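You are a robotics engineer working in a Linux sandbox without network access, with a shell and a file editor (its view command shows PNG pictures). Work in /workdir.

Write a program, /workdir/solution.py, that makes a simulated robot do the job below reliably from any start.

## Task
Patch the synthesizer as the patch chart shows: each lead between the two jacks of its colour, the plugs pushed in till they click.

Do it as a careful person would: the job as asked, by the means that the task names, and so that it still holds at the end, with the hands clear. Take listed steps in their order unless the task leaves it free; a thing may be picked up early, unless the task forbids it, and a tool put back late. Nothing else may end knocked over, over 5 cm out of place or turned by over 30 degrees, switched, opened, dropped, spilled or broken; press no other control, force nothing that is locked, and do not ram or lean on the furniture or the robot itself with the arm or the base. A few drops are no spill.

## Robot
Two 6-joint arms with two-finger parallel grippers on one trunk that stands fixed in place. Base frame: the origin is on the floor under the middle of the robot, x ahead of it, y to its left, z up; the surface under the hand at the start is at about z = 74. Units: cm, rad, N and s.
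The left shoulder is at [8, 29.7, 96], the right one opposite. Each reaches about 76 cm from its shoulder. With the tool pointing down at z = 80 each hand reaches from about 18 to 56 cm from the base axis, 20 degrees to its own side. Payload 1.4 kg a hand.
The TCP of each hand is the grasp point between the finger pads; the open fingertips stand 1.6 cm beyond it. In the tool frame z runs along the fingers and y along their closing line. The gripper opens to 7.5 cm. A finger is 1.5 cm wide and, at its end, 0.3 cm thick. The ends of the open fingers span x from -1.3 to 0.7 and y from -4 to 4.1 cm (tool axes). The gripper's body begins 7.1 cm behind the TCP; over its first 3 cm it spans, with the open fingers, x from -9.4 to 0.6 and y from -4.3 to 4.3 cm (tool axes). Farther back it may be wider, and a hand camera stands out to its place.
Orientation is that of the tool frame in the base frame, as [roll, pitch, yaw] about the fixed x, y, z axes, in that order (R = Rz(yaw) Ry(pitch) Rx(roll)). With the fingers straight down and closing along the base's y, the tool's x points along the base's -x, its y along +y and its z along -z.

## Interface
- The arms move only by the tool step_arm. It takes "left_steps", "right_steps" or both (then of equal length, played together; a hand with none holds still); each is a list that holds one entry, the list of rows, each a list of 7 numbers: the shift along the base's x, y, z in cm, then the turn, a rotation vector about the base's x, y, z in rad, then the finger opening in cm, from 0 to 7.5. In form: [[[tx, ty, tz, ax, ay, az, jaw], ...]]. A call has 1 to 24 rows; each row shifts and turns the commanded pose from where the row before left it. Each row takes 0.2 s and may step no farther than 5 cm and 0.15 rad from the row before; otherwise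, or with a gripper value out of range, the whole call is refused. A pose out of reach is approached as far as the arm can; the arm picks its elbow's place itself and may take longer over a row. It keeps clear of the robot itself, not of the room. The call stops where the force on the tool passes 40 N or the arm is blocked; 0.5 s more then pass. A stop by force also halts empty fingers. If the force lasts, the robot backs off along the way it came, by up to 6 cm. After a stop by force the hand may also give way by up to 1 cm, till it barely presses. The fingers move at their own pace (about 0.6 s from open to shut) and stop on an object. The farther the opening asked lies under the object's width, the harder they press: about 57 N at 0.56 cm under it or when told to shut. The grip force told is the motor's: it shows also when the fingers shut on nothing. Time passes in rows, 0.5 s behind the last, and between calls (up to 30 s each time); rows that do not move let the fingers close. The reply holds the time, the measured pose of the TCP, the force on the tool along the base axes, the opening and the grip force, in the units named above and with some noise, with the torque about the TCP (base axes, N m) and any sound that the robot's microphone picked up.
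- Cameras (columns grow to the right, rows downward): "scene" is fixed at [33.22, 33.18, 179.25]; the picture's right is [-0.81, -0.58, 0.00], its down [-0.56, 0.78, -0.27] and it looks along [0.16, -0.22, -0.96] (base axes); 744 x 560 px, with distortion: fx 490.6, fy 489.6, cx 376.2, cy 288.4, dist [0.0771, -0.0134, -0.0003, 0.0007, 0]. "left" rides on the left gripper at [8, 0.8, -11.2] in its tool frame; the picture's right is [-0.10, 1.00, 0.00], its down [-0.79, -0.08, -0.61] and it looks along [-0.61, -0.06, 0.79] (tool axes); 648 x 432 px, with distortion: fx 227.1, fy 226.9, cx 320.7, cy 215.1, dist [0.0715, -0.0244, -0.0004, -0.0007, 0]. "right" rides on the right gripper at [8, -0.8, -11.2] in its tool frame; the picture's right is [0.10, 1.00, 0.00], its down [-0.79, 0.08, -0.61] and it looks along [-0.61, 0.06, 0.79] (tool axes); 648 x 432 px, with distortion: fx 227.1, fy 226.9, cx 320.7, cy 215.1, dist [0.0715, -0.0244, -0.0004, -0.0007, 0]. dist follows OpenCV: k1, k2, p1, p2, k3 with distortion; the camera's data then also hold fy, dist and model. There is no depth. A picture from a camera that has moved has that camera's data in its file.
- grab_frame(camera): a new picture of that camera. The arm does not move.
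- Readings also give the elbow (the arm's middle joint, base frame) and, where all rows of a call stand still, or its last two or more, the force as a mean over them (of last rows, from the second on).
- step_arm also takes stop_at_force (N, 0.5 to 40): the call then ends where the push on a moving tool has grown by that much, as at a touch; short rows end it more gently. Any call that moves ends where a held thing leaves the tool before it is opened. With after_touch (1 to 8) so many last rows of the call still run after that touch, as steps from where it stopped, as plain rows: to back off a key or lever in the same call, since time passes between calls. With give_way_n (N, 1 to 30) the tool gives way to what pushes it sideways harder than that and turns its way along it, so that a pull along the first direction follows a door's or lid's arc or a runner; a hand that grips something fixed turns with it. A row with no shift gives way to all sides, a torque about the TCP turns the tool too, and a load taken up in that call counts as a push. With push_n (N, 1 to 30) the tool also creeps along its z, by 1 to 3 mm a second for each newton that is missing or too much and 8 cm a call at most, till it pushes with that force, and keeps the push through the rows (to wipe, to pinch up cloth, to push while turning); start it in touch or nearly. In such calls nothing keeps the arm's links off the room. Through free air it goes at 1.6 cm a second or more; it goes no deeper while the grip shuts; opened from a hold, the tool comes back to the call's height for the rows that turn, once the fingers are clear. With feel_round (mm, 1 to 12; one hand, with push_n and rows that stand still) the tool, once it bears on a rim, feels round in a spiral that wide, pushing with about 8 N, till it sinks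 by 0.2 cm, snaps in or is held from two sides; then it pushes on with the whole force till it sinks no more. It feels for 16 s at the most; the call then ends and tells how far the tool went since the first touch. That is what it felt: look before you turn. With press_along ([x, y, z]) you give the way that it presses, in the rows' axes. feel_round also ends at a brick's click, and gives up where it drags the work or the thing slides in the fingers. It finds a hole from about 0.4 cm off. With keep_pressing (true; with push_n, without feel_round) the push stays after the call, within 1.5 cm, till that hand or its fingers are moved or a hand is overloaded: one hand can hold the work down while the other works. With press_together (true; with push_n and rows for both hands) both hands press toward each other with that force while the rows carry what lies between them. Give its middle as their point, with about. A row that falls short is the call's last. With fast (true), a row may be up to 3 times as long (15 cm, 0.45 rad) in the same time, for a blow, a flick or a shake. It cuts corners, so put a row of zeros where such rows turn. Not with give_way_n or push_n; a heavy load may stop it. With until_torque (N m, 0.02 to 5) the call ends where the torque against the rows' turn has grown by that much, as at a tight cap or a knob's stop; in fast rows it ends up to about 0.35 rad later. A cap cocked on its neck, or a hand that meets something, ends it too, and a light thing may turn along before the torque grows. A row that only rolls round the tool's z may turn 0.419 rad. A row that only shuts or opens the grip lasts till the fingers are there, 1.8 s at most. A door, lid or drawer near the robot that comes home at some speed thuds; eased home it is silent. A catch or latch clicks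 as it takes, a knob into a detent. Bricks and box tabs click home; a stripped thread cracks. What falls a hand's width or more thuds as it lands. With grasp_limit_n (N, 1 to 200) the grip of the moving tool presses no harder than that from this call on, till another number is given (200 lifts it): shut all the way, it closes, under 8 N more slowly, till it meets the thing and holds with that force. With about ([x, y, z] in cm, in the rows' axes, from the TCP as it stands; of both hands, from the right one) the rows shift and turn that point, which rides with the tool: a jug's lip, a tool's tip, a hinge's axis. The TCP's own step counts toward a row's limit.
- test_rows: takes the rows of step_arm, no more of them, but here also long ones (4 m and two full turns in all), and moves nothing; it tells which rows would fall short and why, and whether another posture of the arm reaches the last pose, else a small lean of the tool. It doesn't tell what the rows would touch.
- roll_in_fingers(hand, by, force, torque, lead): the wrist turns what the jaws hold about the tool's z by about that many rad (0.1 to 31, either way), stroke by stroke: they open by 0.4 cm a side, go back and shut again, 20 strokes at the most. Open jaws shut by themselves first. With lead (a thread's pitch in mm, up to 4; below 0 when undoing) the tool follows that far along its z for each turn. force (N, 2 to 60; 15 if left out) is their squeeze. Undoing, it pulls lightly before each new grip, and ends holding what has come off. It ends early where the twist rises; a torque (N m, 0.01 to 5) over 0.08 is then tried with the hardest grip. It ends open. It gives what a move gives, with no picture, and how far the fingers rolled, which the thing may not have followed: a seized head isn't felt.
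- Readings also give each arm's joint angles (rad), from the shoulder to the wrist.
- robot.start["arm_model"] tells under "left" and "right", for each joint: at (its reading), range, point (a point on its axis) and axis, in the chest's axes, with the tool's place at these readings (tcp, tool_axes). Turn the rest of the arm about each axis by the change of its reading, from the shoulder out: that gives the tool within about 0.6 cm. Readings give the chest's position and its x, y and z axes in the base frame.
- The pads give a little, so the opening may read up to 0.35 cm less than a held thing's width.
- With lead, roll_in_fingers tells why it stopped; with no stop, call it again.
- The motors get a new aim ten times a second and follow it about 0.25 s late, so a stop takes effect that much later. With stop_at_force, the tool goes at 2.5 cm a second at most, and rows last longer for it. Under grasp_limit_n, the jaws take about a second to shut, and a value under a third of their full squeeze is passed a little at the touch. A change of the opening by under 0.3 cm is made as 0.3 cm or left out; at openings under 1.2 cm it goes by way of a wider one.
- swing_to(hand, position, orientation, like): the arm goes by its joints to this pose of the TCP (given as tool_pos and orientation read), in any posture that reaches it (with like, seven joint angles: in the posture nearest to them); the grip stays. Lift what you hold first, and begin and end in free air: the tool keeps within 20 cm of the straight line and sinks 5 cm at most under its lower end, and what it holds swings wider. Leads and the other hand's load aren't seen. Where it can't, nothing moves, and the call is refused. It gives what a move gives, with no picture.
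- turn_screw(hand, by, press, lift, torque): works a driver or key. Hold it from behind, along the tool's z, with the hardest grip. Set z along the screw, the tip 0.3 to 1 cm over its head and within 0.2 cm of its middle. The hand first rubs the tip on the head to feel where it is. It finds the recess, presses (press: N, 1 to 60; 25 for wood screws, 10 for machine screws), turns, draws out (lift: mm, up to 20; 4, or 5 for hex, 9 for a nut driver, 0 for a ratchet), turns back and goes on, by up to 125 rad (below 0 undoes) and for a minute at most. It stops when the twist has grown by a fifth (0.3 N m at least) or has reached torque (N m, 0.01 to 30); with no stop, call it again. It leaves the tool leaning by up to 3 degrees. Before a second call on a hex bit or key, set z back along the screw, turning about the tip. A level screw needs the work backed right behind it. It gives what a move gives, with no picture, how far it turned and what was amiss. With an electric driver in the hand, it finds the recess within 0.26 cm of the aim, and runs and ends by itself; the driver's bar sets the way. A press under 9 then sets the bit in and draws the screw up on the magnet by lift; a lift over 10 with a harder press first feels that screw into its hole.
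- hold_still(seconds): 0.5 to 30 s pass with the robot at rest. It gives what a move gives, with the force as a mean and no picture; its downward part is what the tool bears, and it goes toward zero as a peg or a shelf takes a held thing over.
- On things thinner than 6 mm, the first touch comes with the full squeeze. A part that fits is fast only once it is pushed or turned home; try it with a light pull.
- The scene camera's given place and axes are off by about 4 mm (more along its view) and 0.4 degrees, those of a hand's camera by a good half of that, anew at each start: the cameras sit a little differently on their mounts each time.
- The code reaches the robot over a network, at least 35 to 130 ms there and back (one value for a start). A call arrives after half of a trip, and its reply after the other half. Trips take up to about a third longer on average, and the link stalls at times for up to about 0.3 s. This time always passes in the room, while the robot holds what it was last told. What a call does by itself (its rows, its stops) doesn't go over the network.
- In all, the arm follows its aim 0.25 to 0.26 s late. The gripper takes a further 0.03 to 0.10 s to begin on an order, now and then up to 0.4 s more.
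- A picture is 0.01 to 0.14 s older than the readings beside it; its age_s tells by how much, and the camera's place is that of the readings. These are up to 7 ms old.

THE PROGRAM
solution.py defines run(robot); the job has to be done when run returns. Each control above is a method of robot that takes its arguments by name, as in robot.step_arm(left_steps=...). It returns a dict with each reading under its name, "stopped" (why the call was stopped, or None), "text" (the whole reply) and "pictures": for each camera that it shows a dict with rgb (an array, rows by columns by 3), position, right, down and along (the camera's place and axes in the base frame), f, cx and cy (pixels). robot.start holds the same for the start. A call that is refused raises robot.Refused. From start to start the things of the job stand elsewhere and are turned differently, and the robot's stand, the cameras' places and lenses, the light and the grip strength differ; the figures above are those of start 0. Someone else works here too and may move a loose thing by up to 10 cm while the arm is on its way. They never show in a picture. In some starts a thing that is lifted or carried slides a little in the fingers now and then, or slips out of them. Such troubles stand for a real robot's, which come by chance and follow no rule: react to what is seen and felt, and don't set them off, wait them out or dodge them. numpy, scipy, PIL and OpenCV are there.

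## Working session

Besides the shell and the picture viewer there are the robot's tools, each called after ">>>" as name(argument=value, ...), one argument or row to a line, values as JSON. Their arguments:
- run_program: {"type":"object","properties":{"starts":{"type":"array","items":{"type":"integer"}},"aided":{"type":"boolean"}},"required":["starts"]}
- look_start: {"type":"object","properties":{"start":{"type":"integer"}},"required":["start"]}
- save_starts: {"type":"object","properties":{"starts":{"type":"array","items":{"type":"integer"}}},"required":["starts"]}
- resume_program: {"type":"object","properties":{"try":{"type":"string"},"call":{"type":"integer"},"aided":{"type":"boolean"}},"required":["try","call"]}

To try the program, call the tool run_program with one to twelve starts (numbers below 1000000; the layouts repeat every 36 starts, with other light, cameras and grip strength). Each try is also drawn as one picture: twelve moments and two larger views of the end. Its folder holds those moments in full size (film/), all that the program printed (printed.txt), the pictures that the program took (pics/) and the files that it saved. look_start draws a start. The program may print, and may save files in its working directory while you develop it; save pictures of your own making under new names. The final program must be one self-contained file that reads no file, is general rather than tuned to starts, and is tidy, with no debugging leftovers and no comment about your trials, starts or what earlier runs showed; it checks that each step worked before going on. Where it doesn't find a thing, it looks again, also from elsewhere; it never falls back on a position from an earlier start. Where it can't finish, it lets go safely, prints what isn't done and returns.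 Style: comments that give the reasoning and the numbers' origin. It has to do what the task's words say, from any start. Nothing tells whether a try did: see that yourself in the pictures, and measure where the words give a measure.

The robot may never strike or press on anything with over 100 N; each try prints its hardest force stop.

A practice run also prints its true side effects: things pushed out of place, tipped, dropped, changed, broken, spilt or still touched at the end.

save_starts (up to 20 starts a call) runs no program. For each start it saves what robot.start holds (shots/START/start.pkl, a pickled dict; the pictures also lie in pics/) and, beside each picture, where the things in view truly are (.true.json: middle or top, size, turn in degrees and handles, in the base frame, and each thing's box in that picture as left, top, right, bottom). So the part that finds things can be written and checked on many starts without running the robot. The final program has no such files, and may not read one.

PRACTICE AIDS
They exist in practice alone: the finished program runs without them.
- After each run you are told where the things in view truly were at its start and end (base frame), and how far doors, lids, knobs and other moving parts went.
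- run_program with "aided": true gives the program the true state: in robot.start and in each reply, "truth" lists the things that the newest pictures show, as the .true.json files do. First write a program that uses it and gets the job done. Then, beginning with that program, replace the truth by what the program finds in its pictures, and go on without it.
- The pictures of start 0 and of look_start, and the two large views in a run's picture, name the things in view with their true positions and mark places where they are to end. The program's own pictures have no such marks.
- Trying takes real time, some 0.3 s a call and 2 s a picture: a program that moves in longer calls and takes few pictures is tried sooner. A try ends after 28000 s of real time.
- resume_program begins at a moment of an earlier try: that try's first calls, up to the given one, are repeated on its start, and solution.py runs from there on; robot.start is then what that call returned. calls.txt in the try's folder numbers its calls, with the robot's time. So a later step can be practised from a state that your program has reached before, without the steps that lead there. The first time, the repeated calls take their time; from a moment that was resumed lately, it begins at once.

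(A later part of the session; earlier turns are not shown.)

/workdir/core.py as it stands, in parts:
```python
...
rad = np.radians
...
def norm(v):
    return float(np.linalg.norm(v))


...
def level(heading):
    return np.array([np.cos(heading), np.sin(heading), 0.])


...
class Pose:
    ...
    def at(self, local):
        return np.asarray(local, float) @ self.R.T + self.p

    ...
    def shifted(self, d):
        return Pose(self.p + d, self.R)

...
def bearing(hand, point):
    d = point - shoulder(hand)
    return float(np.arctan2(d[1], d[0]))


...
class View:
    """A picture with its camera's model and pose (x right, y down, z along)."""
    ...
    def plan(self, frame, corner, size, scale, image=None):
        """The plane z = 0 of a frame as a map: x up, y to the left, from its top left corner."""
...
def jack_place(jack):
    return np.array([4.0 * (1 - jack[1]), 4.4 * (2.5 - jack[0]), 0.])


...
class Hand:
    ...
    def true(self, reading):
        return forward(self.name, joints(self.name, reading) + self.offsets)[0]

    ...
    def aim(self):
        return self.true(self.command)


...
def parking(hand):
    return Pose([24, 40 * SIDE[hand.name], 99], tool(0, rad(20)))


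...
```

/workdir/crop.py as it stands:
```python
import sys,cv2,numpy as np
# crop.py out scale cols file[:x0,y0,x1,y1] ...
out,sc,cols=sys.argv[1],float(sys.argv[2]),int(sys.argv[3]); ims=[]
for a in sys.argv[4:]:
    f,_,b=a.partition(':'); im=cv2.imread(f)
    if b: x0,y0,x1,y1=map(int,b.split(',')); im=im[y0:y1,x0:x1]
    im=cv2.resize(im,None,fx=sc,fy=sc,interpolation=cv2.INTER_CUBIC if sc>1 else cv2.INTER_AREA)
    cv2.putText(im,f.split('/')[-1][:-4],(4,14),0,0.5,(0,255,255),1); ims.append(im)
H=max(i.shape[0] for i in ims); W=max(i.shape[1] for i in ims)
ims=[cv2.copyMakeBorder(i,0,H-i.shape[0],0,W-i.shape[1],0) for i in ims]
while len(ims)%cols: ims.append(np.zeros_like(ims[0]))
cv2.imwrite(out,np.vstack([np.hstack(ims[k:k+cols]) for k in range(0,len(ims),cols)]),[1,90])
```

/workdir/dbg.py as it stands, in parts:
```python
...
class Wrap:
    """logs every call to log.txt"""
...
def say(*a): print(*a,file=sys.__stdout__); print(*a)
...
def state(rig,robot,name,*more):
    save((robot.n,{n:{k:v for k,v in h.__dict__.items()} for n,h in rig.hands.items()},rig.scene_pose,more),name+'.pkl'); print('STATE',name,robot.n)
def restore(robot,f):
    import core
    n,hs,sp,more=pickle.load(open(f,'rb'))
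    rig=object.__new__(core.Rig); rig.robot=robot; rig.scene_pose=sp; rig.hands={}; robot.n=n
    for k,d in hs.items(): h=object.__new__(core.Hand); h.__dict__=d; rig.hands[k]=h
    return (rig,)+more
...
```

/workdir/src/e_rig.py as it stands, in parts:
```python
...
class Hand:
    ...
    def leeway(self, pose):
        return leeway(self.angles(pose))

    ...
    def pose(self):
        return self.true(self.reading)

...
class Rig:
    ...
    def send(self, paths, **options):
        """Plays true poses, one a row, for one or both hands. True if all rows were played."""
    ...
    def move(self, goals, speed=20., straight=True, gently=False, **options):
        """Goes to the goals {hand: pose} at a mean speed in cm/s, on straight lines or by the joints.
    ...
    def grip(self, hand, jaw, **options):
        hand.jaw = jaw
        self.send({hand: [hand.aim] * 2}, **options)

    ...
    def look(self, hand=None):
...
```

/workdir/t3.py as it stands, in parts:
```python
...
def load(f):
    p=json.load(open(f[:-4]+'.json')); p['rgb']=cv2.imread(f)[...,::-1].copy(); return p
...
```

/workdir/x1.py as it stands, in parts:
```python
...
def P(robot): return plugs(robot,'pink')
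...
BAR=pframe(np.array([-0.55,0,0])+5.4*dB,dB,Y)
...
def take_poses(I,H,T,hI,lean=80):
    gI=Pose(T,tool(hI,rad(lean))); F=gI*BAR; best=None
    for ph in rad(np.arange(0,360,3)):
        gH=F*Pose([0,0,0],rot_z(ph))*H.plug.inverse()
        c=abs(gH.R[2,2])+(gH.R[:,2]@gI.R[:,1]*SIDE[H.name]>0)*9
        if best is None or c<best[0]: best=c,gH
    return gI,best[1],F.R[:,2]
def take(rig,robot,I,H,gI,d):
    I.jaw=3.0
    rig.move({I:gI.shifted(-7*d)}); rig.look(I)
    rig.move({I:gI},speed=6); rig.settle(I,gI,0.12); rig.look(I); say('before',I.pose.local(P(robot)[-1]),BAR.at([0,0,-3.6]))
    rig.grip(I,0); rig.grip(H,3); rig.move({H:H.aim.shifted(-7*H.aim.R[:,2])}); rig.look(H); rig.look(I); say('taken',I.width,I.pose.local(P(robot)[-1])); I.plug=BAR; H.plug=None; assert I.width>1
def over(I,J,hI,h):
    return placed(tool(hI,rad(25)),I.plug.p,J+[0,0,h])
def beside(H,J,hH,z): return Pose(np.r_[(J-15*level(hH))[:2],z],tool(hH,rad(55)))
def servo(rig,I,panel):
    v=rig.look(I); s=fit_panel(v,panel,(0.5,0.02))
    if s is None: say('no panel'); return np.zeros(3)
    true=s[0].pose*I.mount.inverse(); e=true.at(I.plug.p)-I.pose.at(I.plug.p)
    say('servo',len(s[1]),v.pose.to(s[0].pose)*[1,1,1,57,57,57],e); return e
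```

```bash
cd /workdir; d=runs/016_start0; cat $d/log.txt | cut -c1-600 | grep '#\|STATE'|grep -v grab; python3 crop.py v/a.jpg 0.7 3 $(ls $d/pics/*.png | tail -8)
```

```text
  #63 71.8 l:[33.16, 2.57, 113.23] F[-2.3, 2.0, -4.3] w0.38 r:[46.39, -4.26, 124.93] F[2.1, 0.6, 1.5] w1.25  
  #65 73.9 l:[37.67, 9.0, 102.46] F[-0.9, -0.3, 1.0] w0.38 r:[48.81, 0.52, 102.03] F[-2.4, -1.7, 1.3] w1.25  
  #67 75.6 l:[37.9, 8.95, 97.43] F[-0.3, -0.7, 1.2] w0.38 r:[51.12, 2.15, 88.3] F[-1.8, -2.0, 0.8] w1.25  
  #71 77.3 r:[50.98, 2.39, 86.0] F[5.7, 4.5, 0.4] w1.25  
STATE over 72
  #73 86.9 r:[50.77, 2.2, 82.57] F[3.7, 3.2, 3.7] w1.25 {'push_n': 15, 'feel_round': 5, 'press_along': [0, 0, -1]} {'stopped': 'stopped in row 2 (right hand): it sank and bears again, or is held from two sides; the commanded pose is now the measured one', 'the right tool went since the first touch': [-0.16, 0.01, -2.85], 'heard': 'snap', 'stopped in row 2 (right hand)': 'it sank and bears again, or is held from two sides; the commanded pose is now the measured one'}
STATE felt 75
```

View /workdir/v/a.jpg

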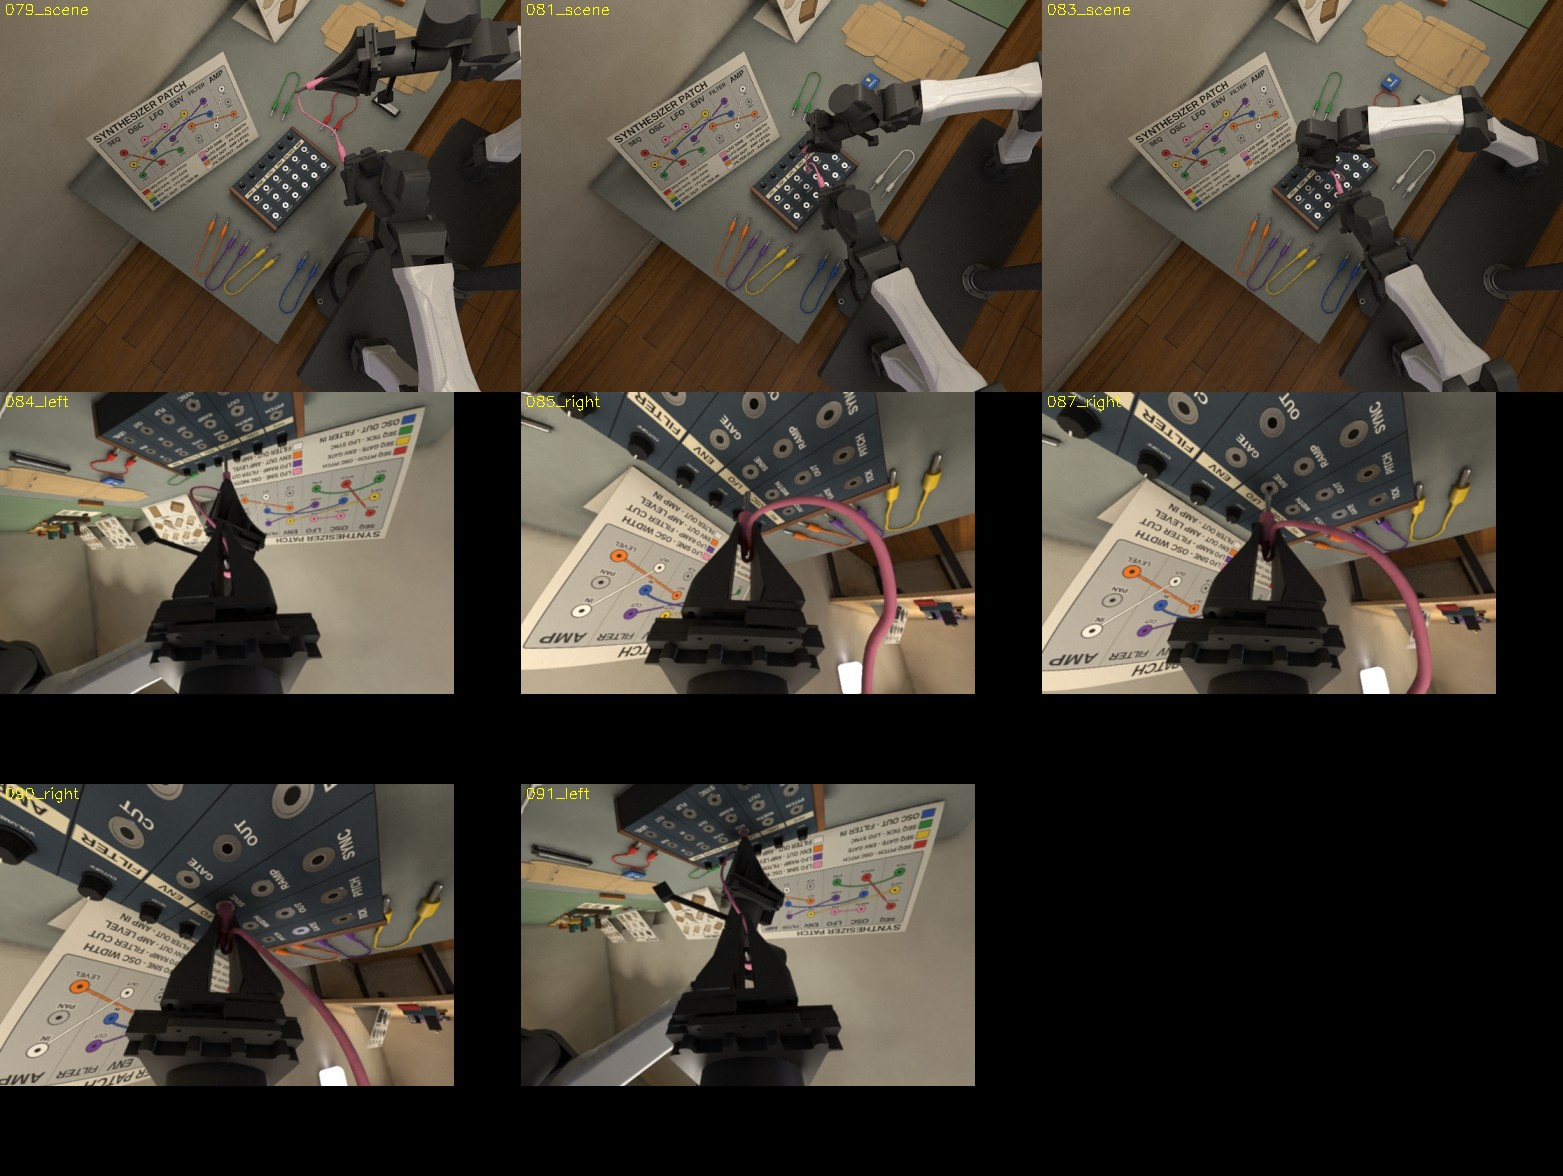

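```bash
cd /workdir; cat > solution.py <<'E'
import sys; sys.path.insert(0,'/workdir')
from x1 import *
def run(robot):
    robot=Wrap(robot); rig,panel,J,e=restore(robot,'/workdir/runs/016_start0/felt.pkl'); L,R=rig.hands['left'],rig.hands['right']
    rig.grip(R,2.8); rig.move({R:R.aim.shifted([0,0,6])}); rig.look(R); rig.look(L); say(P(robot))
    hI=rad(58)
    gI,gH,d=take_poses(R,L,np.r_[(J+3*level(hI))[:2],99],hI); say(R.leeway(gI),L.leeway(gH),gH.R[:,2])
    rig.move({R:gI.shifted(-11*d)}); rig.move({L:gH}); rig.look(R); rig.look()
    take(rig,robot,R,L,gI,d)
    state(rig,robot,'taken2',panel)
    R.plug=Pose(BAR.p+0.4*dB,BAR.R)
    J=panel.at(jack_place((1,0))); hI=bearing('right',J)
    rig.move({L:beside(L,J-8*level(bearing('left',J)),bearing('left',J),100)})
    rig.move({R:over(R,J,hI,4)}); rig.look(); rig.look(L)
    e=servo(rig,R,panel)
    g=over(R,J-e,hI,0.6); rig.move({R:g},speed=5); e=servo(rig,R,panel); say(P(robot),R.pose.at(R.plug.p)-(J-e))
    state(rig,robot,'over',panel,J,e)
    rig.send({R:[R.aim]*2},push_n=15,feel_round=5,press_along=[0,0,-1]); say(R.pose.at(R.plug.p)-(J-e),R.force,rig.stopped,rig.heard)
    rig.look(R); rig.look(L); say(P(robot))
    rig.grip(R,2.8); rig.move({R:R.aim.shifted([0,0,10])}); rig.move({R:parking(R)},straight=False); rig.look(L); rig.look(); say(P(robot))
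    state(rig,robot,'done',panel,J,e)
E
```

```text
(no output)
```

>>> resume_program(
  try="016_start0",
  call=75,
  aided=true,
)

```text
start 0: the program crashed; ended at 108 s after 21 calls; force stops 0; side effects: patch pink plug a is still touched; patch pink lead is still touched; picture: runs/017_start0/film.png
truly, at the start (base frame, cm): red patch lead middle [48.6, -35.2, 74.3]; red plug middle [45.8, -26.0, 74.7], turned -27.0 degrees; red plug middle [49.9, -25.7, 74.7], turned -56.0 degrees; yellow patch lead middle [42.4, 32.2, 74.3]; yellow plug middle [38.0, 23.0, 74.7], turned -39.0 degrees; yellow plug middle [42.0, 22.0, 74.7], turned -95.0 degrees; green patch lead middle [67.8, -30.3, 74.3]; green plug middle [63.2, -21.3, 74.7], turned -14.0 degrees; green plug middle [67.3, -20.2, 74.7], turned -57.0 degrees; blue patch lead middle [27.7, 27.2, 74.3]; blue plug middle [26.3, 17.2, 74.7], turned -74.0 degrees; blue plug middle [30.5, 17.5, 74.7], turned -17.0 degrees; pink patch lead middle [39.9, -32.1, 74.3]; pink plug middle [37.7, -22.1, 74.7], turned -26.0 degrees; pink plug middle [41.9, -22.1, 74.7], turned -30.0 degrees; purple patch lead middle [48.9, 34.4, 74.3]
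truly, at the end (base frame, cm): red patch lead middle [48.6, -35.2, 74.3]; red plug middle [45.8, -26.0, 74.7], turned -27.0 degrees; yellow patch lead middle [42.4, 32.2, 74.3]; yellow plug middle [38.0, 23.0, 74.7], turned -39.0 degrees; yellow plug middle [42.0, 22.0, 74.7], turned -95.0 degrees; green patch lead middle [67.8, -30.3, 74.3]; green plug middle [63.2, -21.3, 74.7], turned -14.0 degrees; green plug middle [67.3, -20.2, 74.7], turned -57.0 degrees; blue patch lead middle [27.7, 27.2, 74.3]; blue plug middle [26.3, 17.2, 74.7], turned -74.0 degrees; blue plug middle [30.5, 17.5, 74.7], turned -17.0 degrees; pink patch lead middle [49.4, 2.5, 92.5]; pink plug middle [53.7, 5.5, 98.9], turned -76.0 degrees; pink plug middle [51.4, 1.7, 79.8], turned -162.0 degrees; purple patch lead middle [48.9, 34.4, 74.3]; purple plug middle [47.3, 24.3, 74.7], turned -22.0 degrees
[array([51.4,  1.7, 79.8]), array([40.8,  8.1, 99.2])]
0.970706272163981 0.3187739310274509 [ 0.46 -0.89  0.01]
before [-0.37 -0.14  1.57] [0.21 0.   1.63]
taken 1.29 [-0.44 -1.07  1.48]
Traceback (most recent call last):
  File "solution.py", line 14, in run
    rig.move({R:over(R,J,hI,4)}); rig.look(); rig.look(L)
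    ~~~~~~~~^^^^^^^^^^^^^^^^^^^^
  File "/workdir/core.py", line 432, in move
    ways = {hand: self.way(hand, hand.aim, goal, straight) for hand, goal in goals.items()}
                  ~~~~~~~~^^^^^^^^^^^^^^^^^^^^^^^^^^^^^^^^
  File "/workdir/core.py", line 449, in way
    raise Trouble(f'the {hand.name} hand cannot reach {np.round(goal.p)}')
core.Trouble: the right hand cannot reach [51.  6. 89.]
```

```bash
cd /workdir; d=runs/017_start0; cat $d/log.txt | cut -c1-170 | grep '#\|STATE'|grep -v grab; python3 crop.py v/a.jpg 0.9 5 $(ls $d/pics/*.png | grep -v scene | tail -15| sed 's/$/:140,0,520,320/')
```

```text
  #76 88.1 r:[50.7, 2.25, 82.43] F[1.6, 1.3, 1.4] w2.74  
  #77 89.1 r:[50.76, 2.14, 88.03] F[-6.6, -4.6, -2.2] w2.74  
  #80 92.0 r:[47.78, -2.77, 105.73] F[2.4, 0.3, 2.0] w2.74  
  #81 95.2 l:[53.75, 8.35, 97.56] F[-2.8, 1.0, 0.5] w0.38  
  #84 96.4 r:[49.41, -0.07, 103.52] F[-5.4, -3.9, -0.5] w3.04  
  #86 98.3 r:[52.91, 4.47, 100.33] F[-6.4, -9.8, 3.5] w3.04  
  #87 99.1 r:[52.15, 5.2, 99.27] F[0.8, 0.7, 1.7] w3.04  
  #88 100.1 r:[52.37, 5.02, 99.46] F[0.4, 0.4, 1.6] w3.08  
  #89 100.9 r:[52.41, 4.95, 99.63] F[3.9, 1.9, -0.3] w3.08  
  #91 102.2 r:[51.85, 5.36, 99.6] F[-3.7, 1.2, 1.5] w1.29  
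  #92 103.5 l:[53.92, 8.45, 97.63] F[2.3, 0.3, -2.3] w2.96  
  #93 104.5 l:[50.48, 14.53, 97.13] F[3.4, -0.3, -2.5] w2.96  
STATE taken2 95
  #96 107.9 l:[30.75, 15.91, 101.31] F[0.5, 0.1, -2.5] w2.96  
```

View /workdir/v/a.jpg

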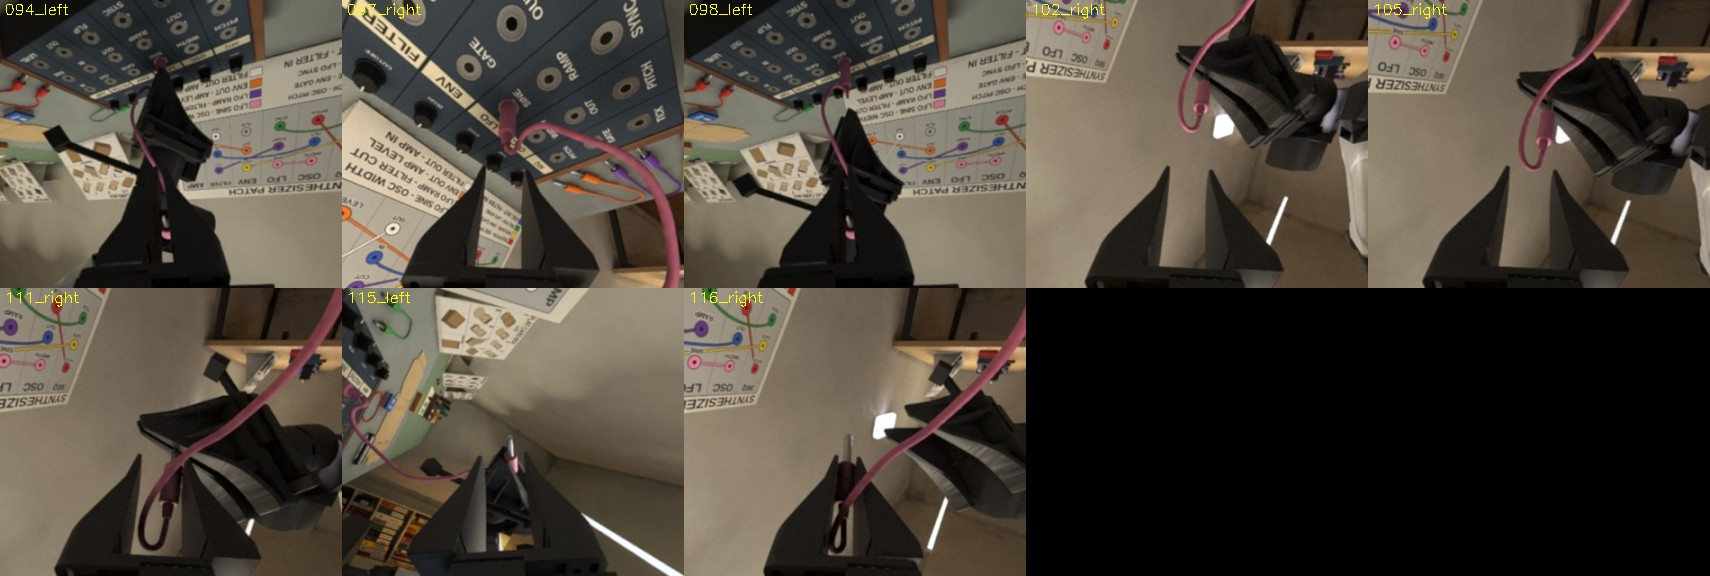

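```bash
cd /workdir; cat > t7.py <<'E'
from core import *
import pickle,json
np.set_printoptions(precision=2,suppress=True,linewidth=170)
S={}; ims=[]
for k in range(36):
    st=pickle.load(open(f'shots/{k}/start.pkl','rb')); v=View(st['pictures']['scene'])
    im=v.plan(Pose([0,0,74.9],np.eye(3)),(80,50),(70,105),5)
    tab=np.median(im[100:300,100:420].reshape(-1,3),0)
    med=cv2.medianBlur(im,61).astype(float)
    for t in json.load(open(f'shots/{k}/pics/000_scene.true.json'))['things']:
        if t['name'].endswith('plug') and 'box' in t:
            c=np.array(t['centre']); r,cc=int((80-c[0])*5),int((50-c[1])*5)
            w=im[r-9:r+10,cc-9:cc+10].reshape(-1,3).astype(float); 
            if len(w)<100: continue
            l=np.log((w+8)/(med[r,cc]+8)); ch=l-l.mean(1,keepdims=True); i=np.argsort(-np.linalg.norm(ch,axis=1))[10:40]
            S.setdefault(t['name'],[]).append(np.r_[l[i].mean(0),med[r,cc]])
    if k%6==1: ims.append(im)
for n,a in S.items():
    a=np.array(a); print(n,len(a),np.median(a,0),np.percentile(a,10,0),np.percentile(a,90,0))
cv2.imwrite('v/a.jpg',np.vstack([np.hstack(ims[:3]),np.hstack(ims[3:])])[...,::-1])
E
python3 t7.py
```

```text
red plug 71 [  0.28  -0.72  -0.8  127.   116.   101.  ] [ 0.19 -0.89 -1.01 78.   70.   63.  ] [  0.39  -0.55  -0.65 151.   144.   132.  ]
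green plug 72 [ -0.68  -0.04  -0.59 133.5  132.   116.  ] [-0.86 -0.18 -0.74 93.1  91.1  81.  ] [ -0.54   0.05  -0.45 157.7  157.9  141.  ]
yellow plug 60 [ 0.52  0.35 -0.75 83.5  78.5  68.5 ] [ 0.29  0.13 -0.93 61.5  57.5  45.9 ] [  0.63   0.47  -0.45 104.2  100.2   88.1 ]
blue plug 60 [-0.67 -0.31  0.26 79.5  75.   72.  ] [-0.81 -0.48  0.07 63.9  62.9  57.  ] [ -0.52  -0.22   0.38 100.3   95.2   92.2 ]
pink plug 68 [  0.52   0.08   0.28 112.   104.    93.5 ] [ 0.34 -0.06  0.13 75.   69.7  65.7 ] [  0.63   0.16   0.35 140.2  136.5  123.9 ]
```

View /workdir/v/a.jpg

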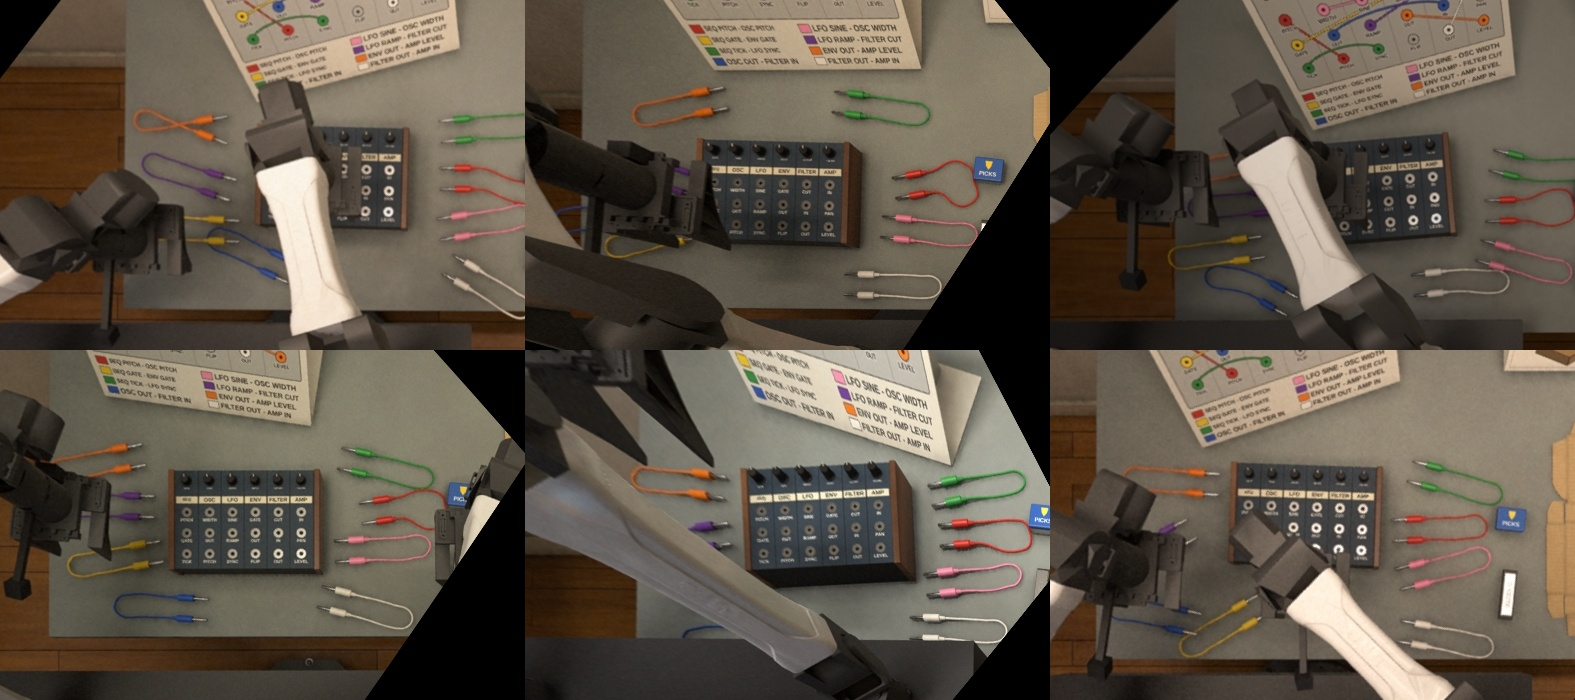

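```bash
cd /workdir && ls && cat build.sh && wc -l src/* *.py && cat src/a_geom.py
```

```text
__pycache__
build.sh
cal.pkl
cal0.pkl
cal1.pkl
core.py
crop.py
dbg.py
dev.py
geo.py
kin.py
pics
runs
sheet.py
shots
solution.py
src
start0
synths.pkl
t1.py
t2.py
t3.py
t4.py
t5.py
t6.py
t7.py
v
vis.py
x1.py
#!/bin/bash
cd /workdir; cat src/[a-z]_*.py > core.py; python3 -m py_compile core.py
  188 src/a_geom.py
  149 src/b_panel.py
  141 src/e_rig.py
   85 src/f_calib.py
  563 core.py
   12 crop.py
   37 dbg.py
   37 dev.py
   12 geo.py
   51 kin.py
   11 sheet.py
   21 solution.py
   16 t1.py
   35 t2.py
   21 t3.py
   10 t4.py
   15 t5.py
   24 t6.py
   20 t7.py
   99 vis.py
   36 x1.py
 1583 total
import numpy as np
import cv2
from scipy.optimize import least_squares
from scipy.spatial.transform import Rotation

cv2.setNumThreads(1)
rad = np.radians

# ---------------------------------------------------------------- geometry

UP = np.array([0., 0., 1.])
SIDE = {'left': 1, 'right': -1}
OTHER = {'left': 'right', 'right': 'left'}
TABLE = 74.0
FINGERS_DOWN = np.diag([-1., 1., -1.])


def unit(v):
    v = np.asarray(v, float)
    return v / np.maximum(np.linalg.norm(v, axis=-1, keepdims=True), 1e-9)


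def norm(v):
    return float(np.linalg.norm(v))


def turn(v):
    return cv2.Rodrigues(np.asarray(v, float))[0]


def turn_vector(R):
    return Rotation.from_matrix(R).as_rotvec()


def rot_x(a):
    c, s = np.cos(a), np.sin(a)
    return np.array([[1, 0, 0], [0, c, -s], [0, s, c]])


def rot_y(a):
    c, s = np.cos(a), np.sin(a)
    return np.array([[c, 0, s], [0, 1, 0], [-s, 0, c]])


def rot_z(a):
    c, s = np.cos(a), np.sin(a)
    return np.array([[c, -s, 0], [s, c, 0], [0, 0, 1]])


def level(heading):
    return np.array([np.cos(heading), np.sin(heading), 0.])


def angle(a, b):
    return float(np.arccos(np.clip(unit(a) @ unit(b), -1, 1)))


def tool(heading, lean):
    """Fingers leaning from straight down toward the heading, the camera on the low side."""
    return rot_z(heading) @ rot_y(-lean) @ FINGERS_DOWN


class Pose:
    def __init__(self, p, R):
        self.p, self.R = np.asarray(p, float), R

    def __mul__(self, other):
        return Pose(self.at(other.p), self.R @ other.R)

    def inverse(self):
        return Pose(-self.R.T @ self.p, self.R.T)

    def at(self, local):
        return np.asarray(local, float) @ self.R.T + self.p

    def local(self, point):
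        return (np.asarray(point, float) - self.p) @ self.R

    def shifted(self, d):
        return Pose(self.p + d, self.R)

    def nudged(self, x):
        return Pose(self.p + x[:3], turn(x[3:]) @ self.R)

    def to(self, other):
        return np.r_[other.p - self.p, turn_vector(other.R @ self.R.T)]


def placed(R, local, point):
    """The tool pose of orientation R that has its point `local` at `point`."""
    return Pose(point - R @ np.asarray(local, float), R)


# ---------------------------------------------------------------- the arms
# Link lengths and joint ranges are those of robot.start["arm_model"].

LIMITS = np.array([[-2.58, 3.02], [-1.53, 2.05], [0.45, 3.05],
                   [-1.535, 1.535], [0.04, 3.10], [-2.059, 2.059]])
WRIST_TO_TCP = np.array([4.4, 0., 16.63])


def shoulder(hand):
    return np.array([6., 30. * SIDE[hand], 96.])


def bearing(hand, point):
    d = point - shoulder(hand)
    return float(np.arctan2(d[1], d[0]))


def forward(hand, q):
    """The tool's pose and the points shoulder, elbow, end of forearm, wrist."""
    s = SIDE[hand]
    R = rot_z(-s * q[0])
    top = shoulder(hand) + R @ [2, 0, 0]
    R = R @ rot_y(q[1])
    elbow = top + R @ [0, 0, 26.4]
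    R = R @ rot_y(q[2] - np.pi / 2)
    fore = elbow + R @ [24.5, 0, 6]
    R = R @ rot_y(q[3] - np.pi / 2)
    wrist = fore + R @ [0, 0, -7.4]
    R = R @ rot_x(s * (q[4] - np.pi / 2)) @ FINGERS_DOWN @ rot_z(-s * q[5])
    return Pose(wrist + R @ WRIST_TO_TCP, R), np.array([top, elbow, fore, wrist])


def joints(hand, pose):
    """Elbow-up joint angles; out of reach, the elbow comes out beyond its limit."""
    s = SIDE[hand]
    w = pose.p - pose.R @ WRIST_TO_TCP - shoulder(hand)
    swing = np.arctan2(w[1], w[0])
    R = rot_z(-swing) @ pose.R
    side = np.arcsin(np.clip(R[1, 2], -1, 1))
    pitch = np.arctan2(-R[0, 2], -R[2, 2])
    M = (rot_y(pitch) @ rot_x(side) @ FINGERS_DOWN).T @ R
    u, v = np.hypot(w[0], w[1]) - 2 + 7.4 * np.sin(pitch), w[2] + 7.4 * np.cos(pitch)
    upper, fore = 26.4, np.hypot(24.5, 6)
    bend = np.arccos(np.clip((u * u + v * v - upper ** 2 - fore ** 2) / (2 * upper * fore), -1, 1))
    q2 = np.arctan2(u, v) - np.arctan2(fore * np.sin(bend), upper + fore * np.cos(bend))
    q3 = bend + np.arctan2(6, 24.5)
    return np.array([-s * swing, q2, q3, pitch - q2 - q3 + np.pi, np.pi / 2 + s * side,
                     -s * np.arctan2(M[1, 0], M[0, 0])])


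def leeway(q):
    return float(np.minimum(q - LIMITS[:, 0], LIMITS[:, 1] - q).min())


# ---------------------------------------------------------------- pictures

class View:
    """A picture with its camera's model and pose (x right, y down, z along)."""

    def __init__(self, picture, pose=None):
        self.picture = picture
        self.rgb = picture['rgb']
        axes = np.array([picture['right'], picture['down'], picture['along']], float).T
        self.pose = pose or Pose(picture['position'], Rotation.from_matrix(axes).as_matrix())
        self.f = np.array([picture['f'], picture.get('fy', picture['f'])])
        self.c = np.array([picture['cx'], picture['cy']])
        self.dist = np.array(picture.get('dist', np.zeros(5)), float)

    def moved(self, pose):
        view = object.__new__(View)
        view.__dict__.update(self.__dict__, pose=pose)
        return view

    def pixel(self, points):
        d = self.pose.local(points)
        z = np.maximum(d[..., 2], 1e-3)
        x, y = d[..., 0] / z, d[..., 1] / z
        k1, k2, p1, p2, k3 = self.dist
        r = np.minimum(x * x + y * y, 3.)    # the lens model holds only inside the picture
        g = 1 + r * (k1 + r * (k2 + r * k3))
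        return np.stack([x * g + 2 * p1 * x * y + p2 * (r + 2 * x * x),
                         y * g + p1 * (r + 2 * y * y) + 2 * p2 * x * y], -1) * self.f + self.c

    def inside(self, uv, border=2):
        h, w = self.rgb.shape[:2]
        return ((uv[..., 0] >= border) & (uv[..., 0] < w - border)
                & (uv[..., 1] >= border) & (uv[..., 1] < h - border))

    def plan(self, frame, corner, size, scale, image=None):
        """The plane z = 0 of a frame as a map: x up, y to the left, from its top left corner."""
        rows, cols = np.mgrid[:int(round(size[0] * scale)), :int(round(size[1] * scale))]
        local = np.stack([corner[0] - (rows + .5) / scale, corner[1] - (cols + .5) / scale,
                          np.zeros(rows.shape)], -1)
        uv = np.clip(self.pixel(frame.at(local)), -9, 9999).astype(np.float32)
        return cv2.remap(self.rgb if image is None else image, uv[..., 0], uv[..., 1], cv2.INTER_LINEAR)
```

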